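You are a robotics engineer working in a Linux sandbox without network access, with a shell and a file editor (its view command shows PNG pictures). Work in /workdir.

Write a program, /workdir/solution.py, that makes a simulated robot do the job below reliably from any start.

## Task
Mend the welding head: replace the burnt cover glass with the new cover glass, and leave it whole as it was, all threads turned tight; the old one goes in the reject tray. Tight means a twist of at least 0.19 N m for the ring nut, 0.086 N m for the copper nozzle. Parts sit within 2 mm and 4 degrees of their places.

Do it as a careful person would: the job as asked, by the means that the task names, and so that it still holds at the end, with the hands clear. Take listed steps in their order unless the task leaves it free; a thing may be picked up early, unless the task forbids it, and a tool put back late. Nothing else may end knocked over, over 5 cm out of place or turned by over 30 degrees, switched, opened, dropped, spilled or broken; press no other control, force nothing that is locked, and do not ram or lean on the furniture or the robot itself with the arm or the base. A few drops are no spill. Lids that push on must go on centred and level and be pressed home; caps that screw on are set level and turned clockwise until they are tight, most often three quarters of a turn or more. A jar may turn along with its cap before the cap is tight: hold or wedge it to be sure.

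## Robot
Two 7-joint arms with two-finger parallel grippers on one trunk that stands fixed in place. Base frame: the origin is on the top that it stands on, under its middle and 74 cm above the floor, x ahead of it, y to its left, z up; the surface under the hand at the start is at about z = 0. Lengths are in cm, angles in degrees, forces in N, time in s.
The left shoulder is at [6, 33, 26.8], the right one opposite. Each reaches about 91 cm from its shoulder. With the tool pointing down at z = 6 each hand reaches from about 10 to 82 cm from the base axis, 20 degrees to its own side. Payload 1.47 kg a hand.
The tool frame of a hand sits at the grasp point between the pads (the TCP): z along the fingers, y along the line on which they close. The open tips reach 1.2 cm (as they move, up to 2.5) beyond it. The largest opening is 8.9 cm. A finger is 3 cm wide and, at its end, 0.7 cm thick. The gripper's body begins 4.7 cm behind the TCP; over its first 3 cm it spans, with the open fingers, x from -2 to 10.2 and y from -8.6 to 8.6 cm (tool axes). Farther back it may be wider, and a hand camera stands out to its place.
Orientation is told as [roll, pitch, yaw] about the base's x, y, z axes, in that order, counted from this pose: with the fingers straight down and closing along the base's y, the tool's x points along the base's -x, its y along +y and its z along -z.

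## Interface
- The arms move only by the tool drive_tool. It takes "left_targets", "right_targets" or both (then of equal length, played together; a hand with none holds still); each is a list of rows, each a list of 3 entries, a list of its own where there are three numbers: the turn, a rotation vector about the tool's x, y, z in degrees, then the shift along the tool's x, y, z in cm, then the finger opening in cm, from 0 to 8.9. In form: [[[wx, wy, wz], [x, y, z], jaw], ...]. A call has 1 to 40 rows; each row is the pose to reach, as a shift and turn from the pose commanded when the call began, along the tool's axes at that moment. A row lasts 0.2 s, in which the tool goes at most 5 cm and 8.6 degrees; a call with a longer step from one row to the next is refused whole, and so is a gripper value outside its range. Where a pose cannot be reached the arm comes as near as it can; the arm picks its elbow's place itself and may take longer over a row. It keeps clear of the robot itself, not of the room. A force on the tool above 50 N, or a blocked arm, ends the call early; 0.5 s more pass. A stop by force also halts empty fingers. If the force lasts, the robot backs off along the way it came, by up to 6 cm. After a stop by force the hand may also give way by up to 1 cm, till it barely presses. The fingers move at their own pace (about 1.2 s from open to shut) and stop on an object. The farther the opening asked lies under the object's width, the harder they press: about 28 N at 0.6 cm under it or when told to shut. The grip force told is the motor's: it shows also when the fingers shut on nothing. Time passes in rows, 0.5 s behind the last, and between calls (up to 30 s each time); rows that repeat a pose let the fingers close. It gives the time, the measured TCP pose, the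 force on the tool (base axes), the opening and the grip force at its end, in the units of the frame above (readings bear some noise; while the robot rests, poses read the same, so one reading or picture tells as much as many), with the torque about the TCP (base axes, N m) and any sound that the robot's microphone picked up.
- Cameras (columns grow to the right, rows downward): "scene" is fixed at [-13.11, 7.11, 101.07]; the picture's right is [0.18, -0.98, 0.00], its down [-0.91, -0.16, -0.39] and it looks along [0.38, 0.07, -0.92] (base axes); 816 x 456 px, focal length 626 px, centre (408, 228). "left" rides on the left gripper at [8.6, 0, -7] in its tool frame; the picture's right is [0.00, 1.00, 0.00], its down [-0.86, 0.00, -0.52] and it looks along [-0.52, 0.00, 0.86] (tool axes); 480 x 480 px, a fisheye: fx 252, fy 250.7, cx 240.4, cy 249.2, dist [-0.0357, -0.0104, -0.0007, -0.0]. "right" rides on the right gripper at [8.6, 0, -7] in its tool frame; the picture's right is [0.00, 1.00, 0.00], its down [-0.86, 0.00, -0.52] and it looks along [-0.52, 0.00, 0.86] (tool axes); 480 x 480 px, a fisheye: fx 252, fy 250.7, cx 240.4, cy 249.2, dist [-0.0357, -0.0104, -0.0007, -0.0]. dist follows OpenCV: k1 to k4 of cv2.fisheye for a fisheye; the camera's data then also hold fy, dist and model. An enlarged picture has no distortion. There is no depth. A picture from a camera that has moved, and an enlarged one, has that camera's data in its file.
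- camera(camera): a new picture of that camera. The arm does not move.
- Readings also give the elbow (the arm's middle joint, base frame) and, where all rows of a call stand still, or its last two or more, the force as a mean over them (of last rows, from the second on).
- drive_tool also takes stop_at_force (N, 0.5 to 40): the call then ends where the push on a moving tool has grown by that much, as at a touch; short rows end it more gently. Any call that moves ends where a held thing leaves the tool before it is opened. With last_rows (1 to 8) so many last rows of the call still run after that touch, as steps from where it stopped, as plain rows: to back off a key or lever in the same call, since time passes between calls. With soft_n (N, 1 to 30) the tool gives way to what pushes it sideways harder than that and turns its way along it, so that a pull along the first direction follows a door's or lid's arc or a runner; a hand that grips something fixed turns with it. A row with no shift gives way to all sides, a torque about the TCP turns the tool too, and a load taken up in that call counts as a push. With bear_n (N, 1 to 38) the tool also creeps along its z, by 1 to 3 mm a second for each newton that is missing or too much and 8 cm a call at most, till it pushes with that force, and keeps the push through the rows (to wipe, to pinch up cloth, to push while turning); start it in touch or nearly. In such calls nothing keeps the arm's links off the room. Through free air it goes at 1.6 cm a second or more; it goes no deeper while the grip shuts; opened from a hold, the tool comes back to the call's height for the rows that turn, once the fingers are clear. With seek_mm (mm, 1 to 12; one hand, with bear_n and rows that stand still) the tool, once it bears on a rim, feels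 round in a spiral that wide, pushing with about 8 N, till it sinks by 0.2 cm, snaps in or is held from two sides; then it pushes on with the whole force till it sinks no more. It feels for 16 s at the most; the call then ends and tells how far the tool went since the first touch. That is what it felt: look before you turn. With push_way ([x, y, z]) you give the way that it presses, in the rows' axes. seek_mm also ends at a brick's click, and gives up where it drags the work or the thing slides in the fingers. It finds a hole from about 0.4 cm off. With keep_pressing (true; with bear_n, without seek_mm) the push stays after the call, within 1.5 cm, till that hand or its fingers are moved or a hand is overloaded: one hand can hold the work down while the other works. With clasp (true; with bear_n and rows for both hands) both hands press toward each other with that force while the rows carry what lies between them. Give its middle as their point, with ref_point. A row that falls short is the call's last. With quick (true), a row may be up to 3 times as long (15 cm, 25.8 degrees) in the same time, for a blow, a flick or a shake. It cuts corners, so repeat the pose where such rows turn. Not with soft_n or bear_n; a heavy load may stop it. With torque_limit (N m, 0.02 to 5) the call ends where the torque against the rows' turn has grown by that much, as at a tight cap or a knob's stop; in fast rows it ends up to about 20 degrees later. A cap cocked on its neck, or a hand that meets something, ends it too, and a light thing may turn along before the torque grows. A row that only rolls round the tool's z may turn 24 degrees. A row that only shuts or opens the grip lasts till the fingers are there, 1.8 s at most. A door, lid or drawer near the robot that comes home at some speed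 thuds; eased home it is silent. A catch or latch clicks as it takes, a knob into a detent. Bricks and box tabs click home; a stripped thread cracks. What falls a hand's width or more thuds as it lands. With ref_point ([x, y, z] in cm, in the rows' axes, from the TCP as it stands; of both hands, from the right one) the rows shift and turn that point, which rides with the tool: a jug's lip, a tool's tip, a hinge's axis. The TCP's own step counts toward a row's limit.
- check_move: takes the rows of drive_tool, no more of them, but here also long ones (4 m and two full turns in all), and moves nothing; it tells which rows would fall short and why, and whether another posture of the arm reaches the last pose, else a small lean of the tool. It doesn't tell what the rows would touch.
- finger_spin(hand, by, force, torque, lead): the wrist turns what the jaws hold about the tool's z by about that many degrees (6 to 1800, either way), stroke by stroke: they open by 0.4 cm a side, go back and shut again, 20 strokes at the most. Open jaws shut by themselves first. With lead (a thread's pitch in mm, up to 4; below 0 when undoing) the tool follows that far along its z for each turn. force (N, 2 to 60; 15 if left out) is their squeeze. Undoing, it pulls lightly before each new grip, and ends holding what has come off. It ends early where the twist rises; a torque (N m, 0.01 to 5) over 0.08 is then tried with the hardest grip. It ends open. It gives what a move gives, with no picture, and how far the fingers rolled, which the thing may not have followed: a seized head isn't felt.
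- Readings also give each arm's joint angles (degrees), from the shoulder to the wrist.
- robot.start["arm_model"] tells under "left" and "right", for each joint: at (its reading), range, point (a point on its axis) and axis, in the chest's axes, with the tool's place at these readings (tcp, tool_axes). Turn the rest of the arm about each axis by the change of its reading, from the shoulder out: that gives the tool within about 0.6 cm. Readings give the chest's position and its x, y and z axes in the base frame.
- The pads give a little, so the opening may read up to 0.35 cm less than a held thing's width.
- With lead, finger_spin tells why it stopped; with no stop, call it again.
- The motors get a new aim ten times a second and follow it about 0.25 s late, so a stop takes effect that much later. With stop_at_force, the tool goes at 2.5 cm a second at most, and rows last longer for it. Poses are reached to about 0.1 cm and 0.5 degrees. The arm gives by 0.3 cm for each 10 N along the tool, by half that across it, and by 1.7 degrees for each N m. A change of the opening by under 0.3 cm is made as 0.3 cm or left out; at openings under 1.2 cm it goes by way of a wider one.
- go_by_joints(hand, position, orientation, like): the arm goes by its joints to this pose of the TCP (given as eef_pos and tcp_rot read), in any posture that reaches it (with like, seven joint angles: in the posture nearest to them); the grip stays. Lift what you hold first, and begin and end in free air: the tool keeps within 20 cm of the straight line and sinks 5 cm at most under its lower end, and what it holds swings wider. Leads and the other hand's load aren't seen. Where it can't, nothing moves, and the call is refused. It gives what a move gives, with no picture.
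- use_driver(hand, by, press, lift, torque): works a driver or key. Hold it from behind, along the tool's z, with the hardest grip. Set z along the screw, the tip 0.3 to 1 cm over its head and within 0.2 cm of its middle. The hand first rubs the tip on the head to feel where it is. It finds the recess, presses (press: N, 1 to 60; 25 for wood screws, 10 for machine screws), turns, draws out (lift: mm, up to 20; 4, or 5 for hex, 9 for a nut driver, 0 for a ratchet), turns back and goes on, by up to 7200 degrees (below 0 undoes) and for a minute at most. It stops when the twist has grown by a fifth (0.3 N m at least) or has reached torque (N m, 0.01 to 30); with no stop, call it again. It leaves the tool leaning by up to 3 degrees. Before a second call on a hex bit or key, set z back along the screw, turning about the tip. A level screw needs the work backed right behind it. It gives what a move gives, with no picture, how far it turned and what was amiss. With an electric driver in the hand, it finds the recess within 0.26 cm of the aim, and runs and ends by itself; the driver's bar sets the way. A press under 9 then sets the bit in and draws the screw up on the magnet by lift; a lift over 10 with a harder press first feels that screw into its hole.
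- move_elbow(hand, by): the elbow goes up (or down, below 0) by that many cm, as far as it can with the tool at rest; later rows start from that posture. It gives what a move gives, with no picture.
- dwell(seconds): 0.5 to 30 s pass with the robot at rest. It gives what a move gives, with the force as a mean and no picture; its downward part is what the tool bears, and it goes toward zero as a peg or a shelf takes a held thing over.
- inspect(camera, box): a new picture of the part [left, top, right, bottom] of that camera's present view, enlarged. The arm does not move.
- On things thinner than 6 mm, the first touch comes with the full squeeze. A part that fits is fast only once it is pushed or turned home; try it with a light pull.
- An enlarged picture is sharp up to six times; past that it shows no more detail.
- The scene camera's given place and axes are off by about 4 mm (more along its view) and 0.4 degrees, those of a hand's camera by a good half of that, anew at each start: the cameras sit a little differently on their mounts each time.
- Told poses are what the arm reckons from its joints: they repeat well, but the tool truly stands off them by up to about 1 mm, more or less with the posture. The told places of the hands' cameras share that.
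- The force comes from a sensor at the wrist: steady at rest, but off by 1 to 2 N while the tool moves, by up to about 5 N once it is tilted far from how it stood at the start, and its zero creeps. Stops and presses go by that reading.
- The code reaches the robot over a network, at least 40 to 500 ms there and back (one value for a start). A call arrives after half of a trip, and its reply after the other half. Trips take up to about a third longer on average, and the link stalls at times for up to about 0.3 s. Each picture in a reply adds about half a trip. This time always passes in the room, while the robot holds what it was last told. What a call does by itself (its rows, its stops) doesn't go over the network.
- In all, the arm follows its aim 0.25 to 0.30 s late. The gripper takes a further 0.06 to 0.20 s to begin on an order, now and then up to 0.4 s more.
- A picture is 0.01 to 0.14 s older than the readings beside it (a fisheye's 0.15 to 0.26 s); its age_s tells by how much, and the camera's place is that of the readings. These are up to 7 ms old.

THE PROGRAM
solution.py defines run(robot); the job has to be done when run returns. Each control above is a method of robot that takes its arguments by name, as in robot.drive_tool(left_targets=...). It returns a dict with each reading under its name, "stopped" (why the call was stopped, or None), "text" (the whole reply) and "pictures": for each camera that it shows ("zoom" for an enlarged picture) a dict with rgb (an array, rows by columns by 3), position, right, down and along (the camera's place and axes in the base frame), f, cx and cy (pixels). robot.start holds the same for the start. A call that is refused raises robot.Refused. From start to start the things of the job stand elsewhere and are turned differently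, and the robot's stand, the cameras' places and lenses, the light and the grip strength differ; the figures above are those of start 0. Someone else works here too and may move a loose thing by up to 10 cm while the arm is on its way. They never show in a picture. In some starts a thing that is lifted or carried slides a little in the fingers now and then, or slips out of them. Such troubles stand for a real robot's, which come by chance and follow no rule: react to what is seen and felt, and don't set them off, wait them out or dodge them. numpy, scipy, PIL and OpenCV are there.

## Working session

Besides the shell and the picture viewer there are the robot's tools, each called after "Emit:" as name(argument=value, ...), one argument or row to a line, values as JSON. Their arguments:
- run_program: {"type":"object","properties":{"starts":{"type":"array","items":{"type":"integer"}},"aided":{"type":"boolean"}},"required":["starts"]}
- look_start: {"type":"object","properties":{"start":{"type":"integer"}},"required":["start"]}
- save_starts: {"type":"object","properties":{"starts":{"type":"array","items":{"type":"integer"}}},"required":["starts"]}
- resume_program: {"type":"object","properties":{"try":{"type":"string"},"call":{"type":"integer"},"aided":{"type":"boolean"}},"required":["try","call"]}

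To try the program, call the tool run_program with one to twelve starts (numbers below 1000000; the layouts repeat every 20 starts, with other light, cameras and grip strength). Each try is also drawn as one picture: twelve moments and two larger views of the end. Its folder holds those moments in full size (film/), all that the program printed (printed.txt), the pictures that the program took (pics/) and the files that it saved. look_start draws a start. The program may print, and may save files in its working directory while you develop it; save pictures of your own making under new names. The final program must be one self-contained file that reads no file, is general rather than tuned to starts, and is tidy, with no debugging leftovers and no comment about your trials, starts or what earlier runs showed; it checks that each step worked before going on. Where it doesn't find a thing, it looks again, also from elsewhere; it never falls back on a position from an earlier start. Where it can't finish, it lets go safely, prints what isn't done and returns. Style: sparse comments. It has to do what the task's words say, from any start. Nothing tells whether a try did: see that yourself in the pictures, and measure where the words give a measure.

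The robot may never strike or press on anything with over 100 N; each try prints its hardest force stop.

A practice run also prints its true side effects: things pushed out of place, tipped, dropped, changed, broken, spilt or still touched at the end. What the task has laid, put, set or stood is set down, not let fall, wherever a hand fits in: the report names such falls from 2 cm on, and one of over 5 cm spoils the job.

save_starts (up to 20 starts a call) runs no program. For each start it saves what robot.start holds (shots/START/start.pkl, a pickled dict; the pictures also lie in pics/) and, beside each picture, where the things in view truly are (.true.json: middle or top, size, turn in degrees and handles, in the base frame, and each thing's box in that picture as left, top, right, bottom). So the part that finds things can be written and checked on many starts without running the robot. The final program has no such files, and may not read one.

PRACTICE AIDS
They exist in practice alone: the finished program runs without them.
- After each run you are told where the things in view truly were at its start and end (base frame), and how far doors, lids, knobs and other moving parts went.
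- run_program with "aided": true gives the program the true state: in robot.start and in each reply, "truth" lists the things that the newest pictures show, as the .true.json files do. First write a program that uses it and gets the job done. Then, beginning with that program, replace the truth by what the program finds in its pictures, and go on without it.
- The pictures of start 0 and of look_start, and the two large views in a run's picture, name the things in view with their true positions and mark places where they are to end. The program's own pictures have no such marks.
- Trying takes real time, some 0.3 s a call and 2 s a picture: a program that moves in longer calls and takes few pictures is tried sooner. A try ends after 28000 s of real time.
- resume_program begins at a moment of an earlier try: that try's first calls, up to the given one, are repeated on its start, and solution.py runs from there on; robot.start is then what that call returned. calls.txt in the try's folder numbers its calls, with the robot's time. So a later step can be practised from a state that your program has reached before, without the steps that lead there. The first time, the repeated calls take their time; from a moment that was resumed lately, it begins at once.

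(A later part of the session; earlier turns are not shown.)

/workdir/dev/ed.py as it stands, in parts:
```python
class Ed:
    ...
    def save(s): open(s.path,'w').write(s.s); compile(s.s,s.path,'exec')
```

Emit:
run_program(
  starts=[212,213,214,215,216,217,218,219,222,224,230,235],
)

```text
start 212: the program ran to its end; ended at 651 s after 334 calls; force stops 0; side effects: none; picture: runs/064_start212/film.png
truly, at the start (base frame, cm): new cover glass middle [17.3, 15.8, 0.8], turned -164.0 degrees; nose cone middle [27.0, 25.0, 11.4], turned -90.0 degrees; spatter shield middle [27.0, 25.0, 13.9], turned -90.0 degrees; ring nut middle [27.0, 25.0, 9.0], turned -90.0 degrees; copper nozzle middle [27.0, 25.0, 15.8], turned -90.0 degrees; reject tray top [29.9, 3.6, 0.4], turned 62.0 degrees; leaflet middle [52.8, 21.3, 13.3], turned -79.0 degrees; reject tray middle [29.9, 3.6, 1.3], turned 62.0 degrees
truly, at the end (base frame, cm): new cover glass middle [27.0, 25.0, 7.7], turned -165.0 degrees; nose cone middle [27.0, 25.0, 11.4], turned -90.0 degrees; spatter shield middle [27.0, 25.0, 13.9], turned -90.0 degrees; ring nut middle [27.0, 25.0, 9.0], turned -115.0 degrees; copper nozzle middle [27.0, 25.0, 15.8], turned -90.0 degrees; burnt cover glass middle [30.0, 3.4, 1.2], turned -107.0 degrees; reject tray top [29.9, 3.6, 0.4], turned 62.0 degrees; reject tray middle [29.9, 3.6, 1.3], turned 62.0 degrees; leaflet middle [52.9, 21.3, 13.3], turned -79.0 degrees
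Trying again: the gas ring slipped out of the fingers
The cover glass is replaced and the ring nut is tight.

start 213: the program ran to its end; ended at 303 s after 232 calls; force stops 0; side effects: none; picture: runs/064_start213/film.png
truly, at the start (base frame, cm): new cover glass middle [23.2, 10.2, 0.8], turned -129.0 degrees; nose cone middle [27.0, 20.0, 11.4], turned -90.0 degrees; spatter shield middle [27.0, 20.0, 13.9], turned -90.0 degrees; ring nut middle [27.0, 20.0, 9.0], turned -90.0 degrees; copper nozzle middle [27.0, 20.0, 15.8], turned -90.0 degrees; reject tray top [31.9, -1.4, 0.4], turned -116.0 degrees; leaflet middle [51.4, 11.7, 13.3], turned -85.0 degrees; reject tray middle [31.9, -1.4, 1.3], turned -116.0 degrees; bench bin middle [58.0, 62.0, 4.3], turned -90.0 degrees
truly, at the end (base frame, cm): nose cone middle [27.0, 20.0, 11.4], turned -92.0 degrees; spatter shield middle [27.0, 20.0, 13.9], turned -92.0 degrees; ring nut middle [27.0, 20.0, 9.0], turned -119.0 degrees; copper nozzle middle [27.0, 20.0, 15.8], turned -92.0 degrees; burnt cover glass middle [31.6, -1.4, 1.2], turned -121.0 degrees; reject tray top [31.9, -1.4, 0.4], turned -116.0 degrees; reject tray middle [31.9, -1.4, 1.3], turned -116.0 degrees; leaflet middle [51.4, 11.7, 13.3], turned -85.0 degrees
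The cover glass is replaced and the ring nut is tight.

start 214: the program ran to its end; ended at 397 s after 321 calls; force stops 0; side effects: none; picture: runs/064_start214/film.png
truly, at the start (base frame, cm): new cover glass middle [4.6, 10.3, 0.8], turned 76.0 degrees; nose cone middle [12.0, 20.0, 11.4], turned -90.0 degrees; spatter shield middle [12.0, 20.0, 13.9], turned -90.0 degrees; ring nut middle [12.0, 20.0, 9.0], turned -90.0 degrees; copper nozzle middle [12.0, 20.0, 15.8], turned -90.0 degrees; reject tray top [12.6, 0.5, 0.4], turned -90.0 degrees; leaflet middle [38.3, 17.9, 13.3], turned -94.0 degrees; bench bin middle [43.0, 62.0, 4.3], turned -90.0 degrees; reject tray middle [12.6, 0.5, 1.3], turned -90.0 degrees
truly, at the end (base frame, cm): nose cone middle [12.0, 20.0, 11.4], turned -105.0 degrees; spatter shield middle [12.0, 20.0, 13.9], turned -105.0 degrees; ring nut middle [12.0, 20.0, 9.0], turned -143.0 degrees; copper nozzle middle [12.0, 20.0, 15.8], turned -105.0 degrees; burnt cover glass middle [12.9, 0.7, 1.2], turned 75.0 degrees; reject tray top [12.6, 0.5, 0.4], turned -90.0 degrees; reject tray middle [12.6, 0.5, 1.3], turned -90.0 degrees; leaflet middle [38.3, 17.9, 13.3], turned -94.0 degrees
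The cover glass is replaced and the ring nut is tight.

start 215: the program ran to its end; ended at 311 s after 220 calls; force stops 0; side effects: none; picture: runs/064_start215/film.png
truly, at the start (base frame, cm): new cover glass middle [15.2, -8.7, 0.8], turned -114.0 degrees; nose cone middle [27.0, 10.0, 11.4], turned -90.0 degrees; spatter shield middle [27.0, 10.0, 13.9], turned -90.0 degrees; ring nut middle [27.0, 10.0, 9.0], turned -90.0 degrees; copper nozzle middle [27.0, 10.0, 15.8], turned -90.0 degrees; reject tray top [30.2, -9.7, 0.4], turned 36.0 degrees; reject tray middle [30.2, -9.7, 1.3], turned 36.0 degrees; leaflet middle [56.7, 9.0, 13.3], turned -88.0 degrees
truly, at the end (base frame, cm): new cover glass middle [27.0, 10.0, 7.7], turned -113.0 degrees; nose cone middle [27.0, 10.0, 11.4], turned -91.0 degrees; spatter shield middle [27.0, 10.0, 13.9], turned -91.0 degrees; ring nut middle [27.0, 10.0, 9.0], turned -116.0 degrees; copper nozzle middle [27.0, 10.0, 15.8], turned -91.0 degrees; burnt cover glass middle [30.4, -9.7, 1.2], turned -94.0 degrees; reject tray top [30.2, -9.7, 0.4], turned 36.0 degrees; reject tray middle [30.2, -9.7, 1.3], turned 36.0 degrees; leaflet middle [56.7, 9.0, 13.3], turned -88.0 degrees
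The cover glass is replaced and the ring nut is tight.

start 216: the program ran to its end; ended at 362 s after 221 calls; force stops 0; side effects: none; picture: runs/064_start216/film.png
truly, at the start (base frame, cm): new cover glass middle [16.0, -10.6, 0.8], turned 113.0 degrees; nose cone middle [32.0, 15.0, 11.4], turned -90.0 degrees; spatter shield middle [32.0, 15.0, 13.9], turned -90.0 degrees; ring nut middle [32.0, 15.0, 9.0], turned -90.0 degrees; copper nozzle middle [32.0, 15.0, 15.8], turned -90.0 degrees; reject tray top [37.0, -3.9, 0.4], turned -125.0 degrees; reject tray middle [37.0, -3.9, 1.3], turned -125.0 degrees; leaflet middle [58.8, 12.4, 13.3], turned -91.0 degrees
truly, at the end (base frame, cm): new cover glass middle [32.0, 15.0, 7.7], turned 112.0 degrees; nose cone middle [32.1, 15.0, 11.4], turned -90.0 degrees; spatter shield middle [32.1, 15.0, 13.9], turned -90.0 degrees; ring nut middle [32.0, 15.0, 9.0], turned -119.0 degrees; copper nozzle middle [32.1, 15.0, 15.8], turned -90.0 degrees; burnt cover glass middle [37.2, -3.8, 1.2], turned -91.0 degrees; reject tray top [37.0, -3.9, 0.4], turned -125.0 degrees; reject tray middle [37.0, -3.9, 1.3], turned -125.0 degrees; leaflet middle [58.8, 12.4, 13.3], turned -91.0 degrees
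The cover glass is replaced and the ring nut is tight.

start 217: the program ran to its end; ended at 337 s after 219 calls; force stops 0; side effects: none; picture: runs/064_start217/film.png
truly, at the start (base frame, cm): new cover glass middle [18.1, 5.2, 0.8], turned -49.0 degrees; nose cone middle [22.0, 20.0, 11.4], turned -90.0 degrees; spatter shield middle [22.0, 20.0, 13.9], turned -90.0 degrees; ring nut middle [22.0, 20.0, 9.0], turned -90.0 degrees; copper nozzle middle [22.0, 20.0, 15.8], turned -90.0 degrees; reject tray top [24.4, -9.4, 0.4], turned 125.0 degrees; leaflet middle [44.4, 29.9, 13.3], turned -81.0 degrees; reject tray middle [24.4, -9.4, 1.3], turned 125.0 degrees; bench bin middle [53.0, 62.0, 4.3], turned -90.0 degrees
truly, at the end (base frame, cm): new cover glass middle [22.0, 20.0, 7.7], turned -52.0 degrees; nose cone middle [22.0, 20.0, 11.4], turned -90.0 degrees; spatter shield middle [22.0, 20.0, 13.9], turned -90.0 degrees; ring nut middle [22.0, 20.0, 9.0], turned -115.0 degrees; copper nozzle middle [22.0, 20.0, 15.8], turned -90.0 degrees; burnt cover glass middle [24.4, -9.4, 1.2], turned -91.0 degrees; reject tray top [24.4, -9.3, 0.4], turned 125.0 degrees; reject tray middle [24.4, -9.3, 1.3], turned 125.0 degrees; leaflet middle [44.4, 29.9, 13.3], turned -81.0 degrees
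The cover glass is replaced and the ring nut is tight.

start 218: the program ran to its end; ended at 364 s after 275 calls; force stops 0; side effects: none; picture: runs/064_start218/film.png
truly, at the start (base frame, cm): new cover glass middle [3.5, -7.9, 0.8], turned -82.0 degrees; nose cone middle [17.0, 20.0, 11.4], turned -90.0 degrees; spatter shield middle [17.0, 20.0, 13.9], turned -90.0 degrees; ring nut middle [17.0, 20.0, 9.0], turned -90.0 degrees; copper nozzle middle [17.0, 20.0, 15.8], turned -90.0 degrees; reject tray top [27.8, -10.0, 0.4], turned -79.0 degrees; bench bin middle [48.0, 62.0, 4.3], turned -90.0 degrees; leaflet middle [41.2, 27.2, 13.3], turned -80.0 degrees; bench bin middle [48.0, 78.0, 4.3], turned -93.0 degrees; reject tray middle [27.8, -10.0, 1.3], turned -79.0 degrees
truly, at the end (base frame, cm): nose cone middle [17.0, 20.0, 11.4], turned -91.0 degrees; spatter shield middle [17.0, 20.0, 13.9], turned -91.0 degrees; ring nut middle [17.0, 20.0, 9.0], turned -48.0 degrees; copper nozzle middle [17.0, 20.0, 15.8], turned -91.0 degrees; burnt cover glass middle [27.6, -9.8, 1.2], turned -99.0 degrees; reject tray top [27.8, -9.9, 0.4], turned -79.0 degrees; reject tray middle [27.8, -9.9, 1.3], turned -79.0 degrees; leaflet middle [41.2, 27.2, 13.3], turned -80.0 degrees
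Trying again: the nose slipped out of the fingers
The cover glass is replaced and the ring nut is tight.

start 219: the program ran to its end; ended at 331 s after 223 calls; force stops 0; side effects: none; picture: runs/064_start219/film.png
truly, at the start (base frame, cm): new cover glass middle [37.2, -2.9, 0.8], turned -74.0 degrees; nose cone middle [32.0, 20.0, 11.4], turned -90.0 degrees; spatter shield middle [32.0, 20.0, 13.9], turned -90.0 degrees; ring nut middle [32.0, 20.0, 9.0], turned -90.0 degrees; copper nozzle middle [32.0, 20.0, 15.8], turned -90.0 degrees; reject tray top [38.6, -13.3, 0.4], turned -97.0 degrees; leaflet middle [54.8, 23.2, 13.3], turned -100.0 degrees; reject tray middle [38.6, -13.3, 1.3], turned -97.0 degrees
truly, at the end (base frame, cm): new cover glass middle [32.0, 20.0, 7.7], turned 16.0 degrees; nose cone middle [32.1, 20.0, 11.4], turned -91.0 degrees; spatter shield middle [32.1, 20.0, 13.9], turned -91.0 degrees; ring nut middle [32.0, 20.0, 9.0], turned -119.0 degrees; copper nozzle middle [32.1, 20.0, 15.8], turned -91.0 degrees; burnt cover glass middle [38.7, -13.4, 1.2], turned -90.0 degrees; reject tray top [38.6, -13.3, 0.4], turned -97.0 degrees; reject tray middle [38.6, -13.3, 1.3], turned -97.0 degrees
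The cover glass is replaced and the ring nut is tight.

start 222: the program ran to its end; ended at 283 s after 225 calls; force stops 0; side effects: none; picture: runs/064_start222/film.png
truly, at the start (base frame, cm): new cover glass middle [12.1, 0.9, 0.8], turned 85.0 degrees; nose cone middle [27.0, 25.0, 11.4], turned -90.0 degrees; spatter shield middle [27.0, 25.0, 13.9], turned -90.0 degrees; ring nut middle [27.0, 25.0, 9.0], turned -90.0 degrees; copper nozzle middle [27.0, 25.0, 15.8], turned -90.0 degrees; reject tray top [21.6, 7.5, 0.4], turned -84.0 degrees; reject tray middle [21.6, 7.5, 1.3], turned -84.0 degrees; leaflet middle [51.1, 30.2, 13.3], turned -71.0 degrees; bench bin middle [58.0, 67.0, 4.3], turned -90.0 degrees
truly, at the end (base frame, cm): new cover glass middle [27.0, 25.0, 7.7], turned -94.0 degrees; nose cone middle [27.0, 25.0, 11.4], turned -90.0 degrees; spatter shield middle [27.0, 25.0, 13.9], turned -90.0 degrees; ring nut middle [27.0, 25.0, 9.0], turned -117.0 degrees; copper nozzle middle [27.0, 25.0, 15.8], turned -90.0 degrees; burnt cover glass middle [21.6, 7.4, 1.2], turned -91.0 degrees; reject tray top [21.6, 7.6, 0.4], turned -84.0 degrees; reject tray middle [21.6, 7.6, 1.3], turned -84.0 degrees
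The cover glass is replaced and the ring nut is tight.

start 224: the program ran to its end; ended at 326 s after 226 calls; force stops 0; side effects: none; picture: runs/064_start224/film.png
truly, at the start (base frame, cm): new cover glass middle [18.9, 13.5, 0.8], turned -150.0 degrees; nose cone middle [27.0, 25.0, 11.4], turned -90.0 degrees; spatter shield middle [27.0, 25.0, 13.9], turned -90.0 degrees; ring nut middle [27.0, 25.0, 9.0], turned -90.0 degrees; copper nozzle middle [27.0, 25.0, 15.8], turned -90.0 degrees; reject tray top [24.5, -0.7, 0.4], turned -75.0 degrees; leaflet middle [54.3, 28.8, 13.3], turned -94.0 degrees; reject tray middle [24.5, -0.7, 1.3], turned -75.0 degrees
truly, at the end (base frame, cm): new cover glass middle [27.0, 25.0, 7.7], turned -149.0 degrees; nose cone middle [27.1, 25.0, 11.4], turned -105.0 degrees; spatter shield middle [27.1, 25.0, 13.9], turned -105.0 degrees; ring nut middle [27.0, 25.0, 9.0], turned -133.0 degrees; copper nozzle middle [27.1, 25.0, 15.8], turned -105.0 degrees; burnt cover glass middle [24.4, -0.5, 1.2], turned -91.0 degrees; reject tray top [24.5, -0.7, 0.4], turned -75.0 degrees; reject tray middle [24.5, -0.7, 1.3], turned -75.0 degrees
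The cover glass is replaced and the ring nut is tight.

start 230: the program ran to its end; ended at 309 s after 260 calls; force stops 0; side effects: none; picture: runs/064_start230/film.png
truly, at the start (base frame, cm): new cover glass middle [29.9, -11.0, 0.8], turned -23.0 degrees; nose cone middle [22.0, 10.0, 11.4], turned -90.0 degrees; spatter shield middle [22.0, 10.0, 13.9], turned -90.0 degrees; ring nut middle [22.0, 10.0, 9.0], turned -90.0 degrees; copper nozzle middle [22.0, 10.0, 15.8], turned -90.0 degrees; reject tray top [13.7, -17.8, 0.4], turned -72.0 degrees; leaflet middle [48.5, 17.2, 13.3], turned -103.0 degrees
truly, at the end (base frame, cm): new cover glass middle [22.0, 10.0, 7.7], turned -22.0 degrees; nose cone middle [22.1, 10.0, 11.4], turned -89.0 degrees; spatter shield middle [22.1, 10.0, 13.9], turned -89.0 degrees; ring nut middle [22.0, 10.0, 9.0], turned -116.0 degrees; copper nozzle middle [22.1, 10.0, 15.8], turned -89.0 degrees; burnt cover glass middle [13.9, -17.8, 1.2], turned -90.0 degrees; reject tray top [13.7, -17.8, 0.4], turned -72.0 degrees; leaflet middle [48.5, 17.2, 13.3], turned -103.0 degrees; reject tray middle [13.7, -17.8, 1.3], turned -72.0 degrees
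The cover glass is replaced and the ring nut is tight.

start 235: the program ran to its end; ended at 547 s after 344 calls; force stops 0; side effects: none; picture: runs/064_start235/film.png
truly, at the start (base frame, cm): new cover glass middle [15.2, -8.7, 0.8], turned -114.0 degrees; nose cone middle [27.0, 10.0, 11.4], turned -90.0 degrees; spatter shield middle [27.0, 10.0, 13.9], turned -90.0 degrees; ring nut middle [27.0, 10.0, 9.0], turned -90.0 degrees; copper nozzle middle [27.0, 10.0, 15.8], turned -90.0 degrees; reject tray top [30.2, -9.7, 0.4], turned 36.0 degrees; leaflet middle [56.7, 9.0, 13.3], turned -88.0 degrees; reject tray middle [30.2, -9.7, 1.3], turned 36.0 degrees
truly, at the end (base frame, cm): new cover glass middle [27.0, 10.0, 7.7], turned 51.0 degrees; nose cone middle [27.0, 10.0, 11.4], turned -91.0 degrees; spatter shield middle [27.0, 10.0, 13.9], turned -91.0 degrees; ring nut middle [27.0, 10.0, 9.0], turned -117.0 degrees; copper nozzle middle [27.0, 10.0, 15.8], turned -91.0 degrees; burnt cover glass middle [30.5, -9.8, 1.2], turned -91.0 degrees; reject tray top [30.2, -9.7, 0.4], turned 36.0 degrees; reject tray middle [30.2, -9.7, 1.3], turned 36.0 degrees; leaflet middle [56.7, 9.0, 13.3], turned -88.0 degrees
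Trying again: the new glass slipped out of the fingers
Trying again: the gas ring slipped out of the fingers
The cover glass is replaced and the ring nut is tight.
```

```bash
cd /workdir; cmp solution.py dev/main.py && cmp solution.py runs/064_start235/solution.py && echo "final = tested"; grep -n "#" solution.py | grep -v -- "----" | cut -c1-130; grep -c "truth\|open(" solution.py; python3 - <<'E'
from PIL import Image, ImageDraw
import glob
g=lambda r: sorted(glob.glob(f'runs/064_start{r}/pics/*_zoom.png'))
n=12; rs=(212,213,214,218,235); W=Image.new('RGB',(n*130,len(rs)*130))
for j,r in enumerate(rs):
    for i,f in enumerate(g(r)[-n:]):
        im=Image.open(f).convert('RGB').resize((130,130)); ImageDraw.Draw(im).text((2,2),f[14:17]+' '+f[-12:-9],fill=(255,0,255))
        W.paste(im,(i*130,j*130))
W.save('v.png')
E
```

```text
final = tested
82:# The nose is seen by its nozzle and gripped by its ring nut.
94:NOSE_SAG = 1.33      # the nozzle's foot below its standing place, when the nose hangs in its nut
95:NUT_WAIST = -3.6     # the nut's middle, from the nozzle's foot
96:NUT_GRIP = 12.9      # the TCP's height at the tight nut
102:PLUG = 11, 0, -11    # the head's yellow plug, from the nozzle's foot
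345:            # Only the far side counts where the wall is too dark to tell or is sunk in the seat.
382:                    # A fallen nose lies level on its nut, and the shield may hide the nozzle's foot.
531:        # The load, the fingers, the gripper's body and its camera.
579:            # The mast leans over its foot.
590:            # The hand may start among things, but must not run into any.
601:        # A search may lead over unknown ground, so the hand then feels its way.
625:        # Close to a shoulder or the mast, the arm only gets down with its fingers leaning toward it.
664:        # A ring that has dropped may be perched on its spigot, off the middle of the part under it.
763:            # The leaflet beyond the head has pictures of the nozzle.
967:        # A glass that is in the mouth of its seat slides home as it is let go.
1048:            # The fingertips stay above the part that it is cocked on.
1062:            # The part sits toward the corner of the pads that is lowest when it has least room under it.
1116:            # A glass has no upside, and a ring that lies on another part hides the spigot that would tell.
0
```

View /workdir/v.png

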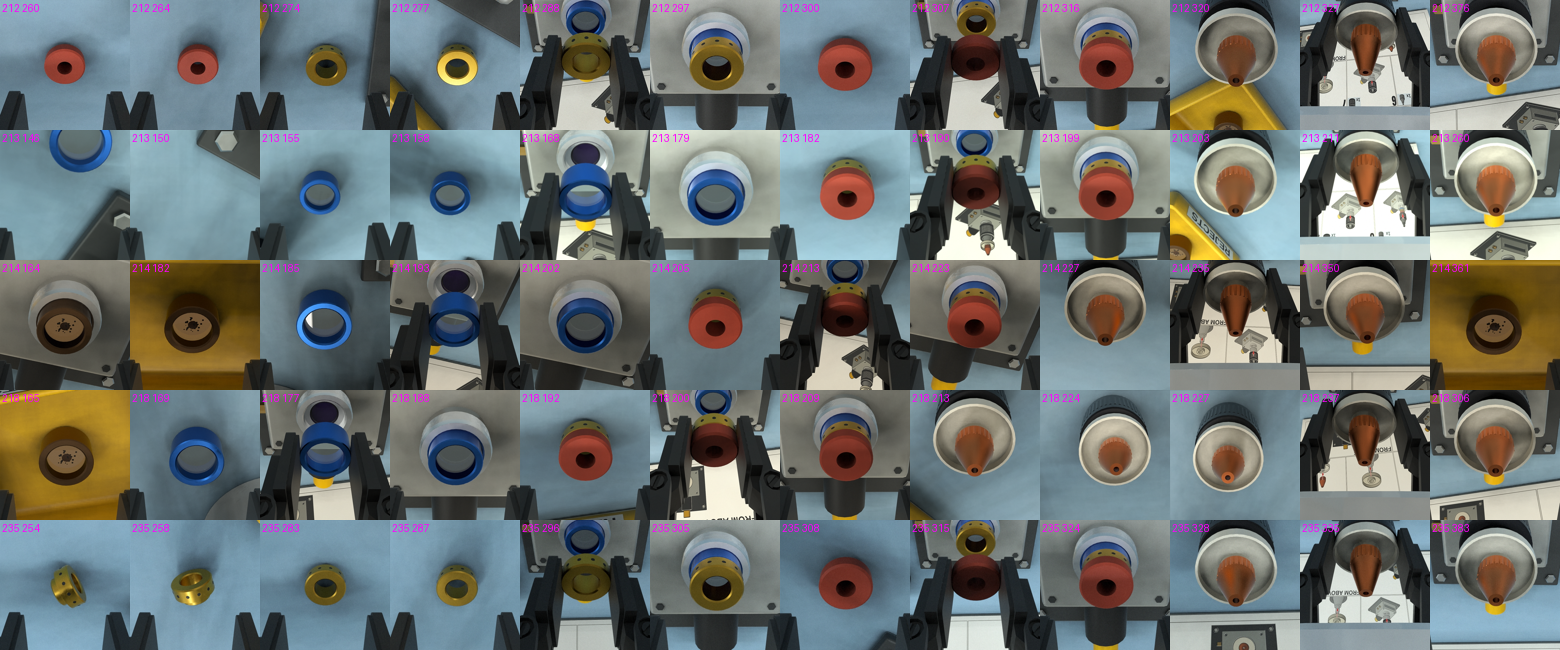

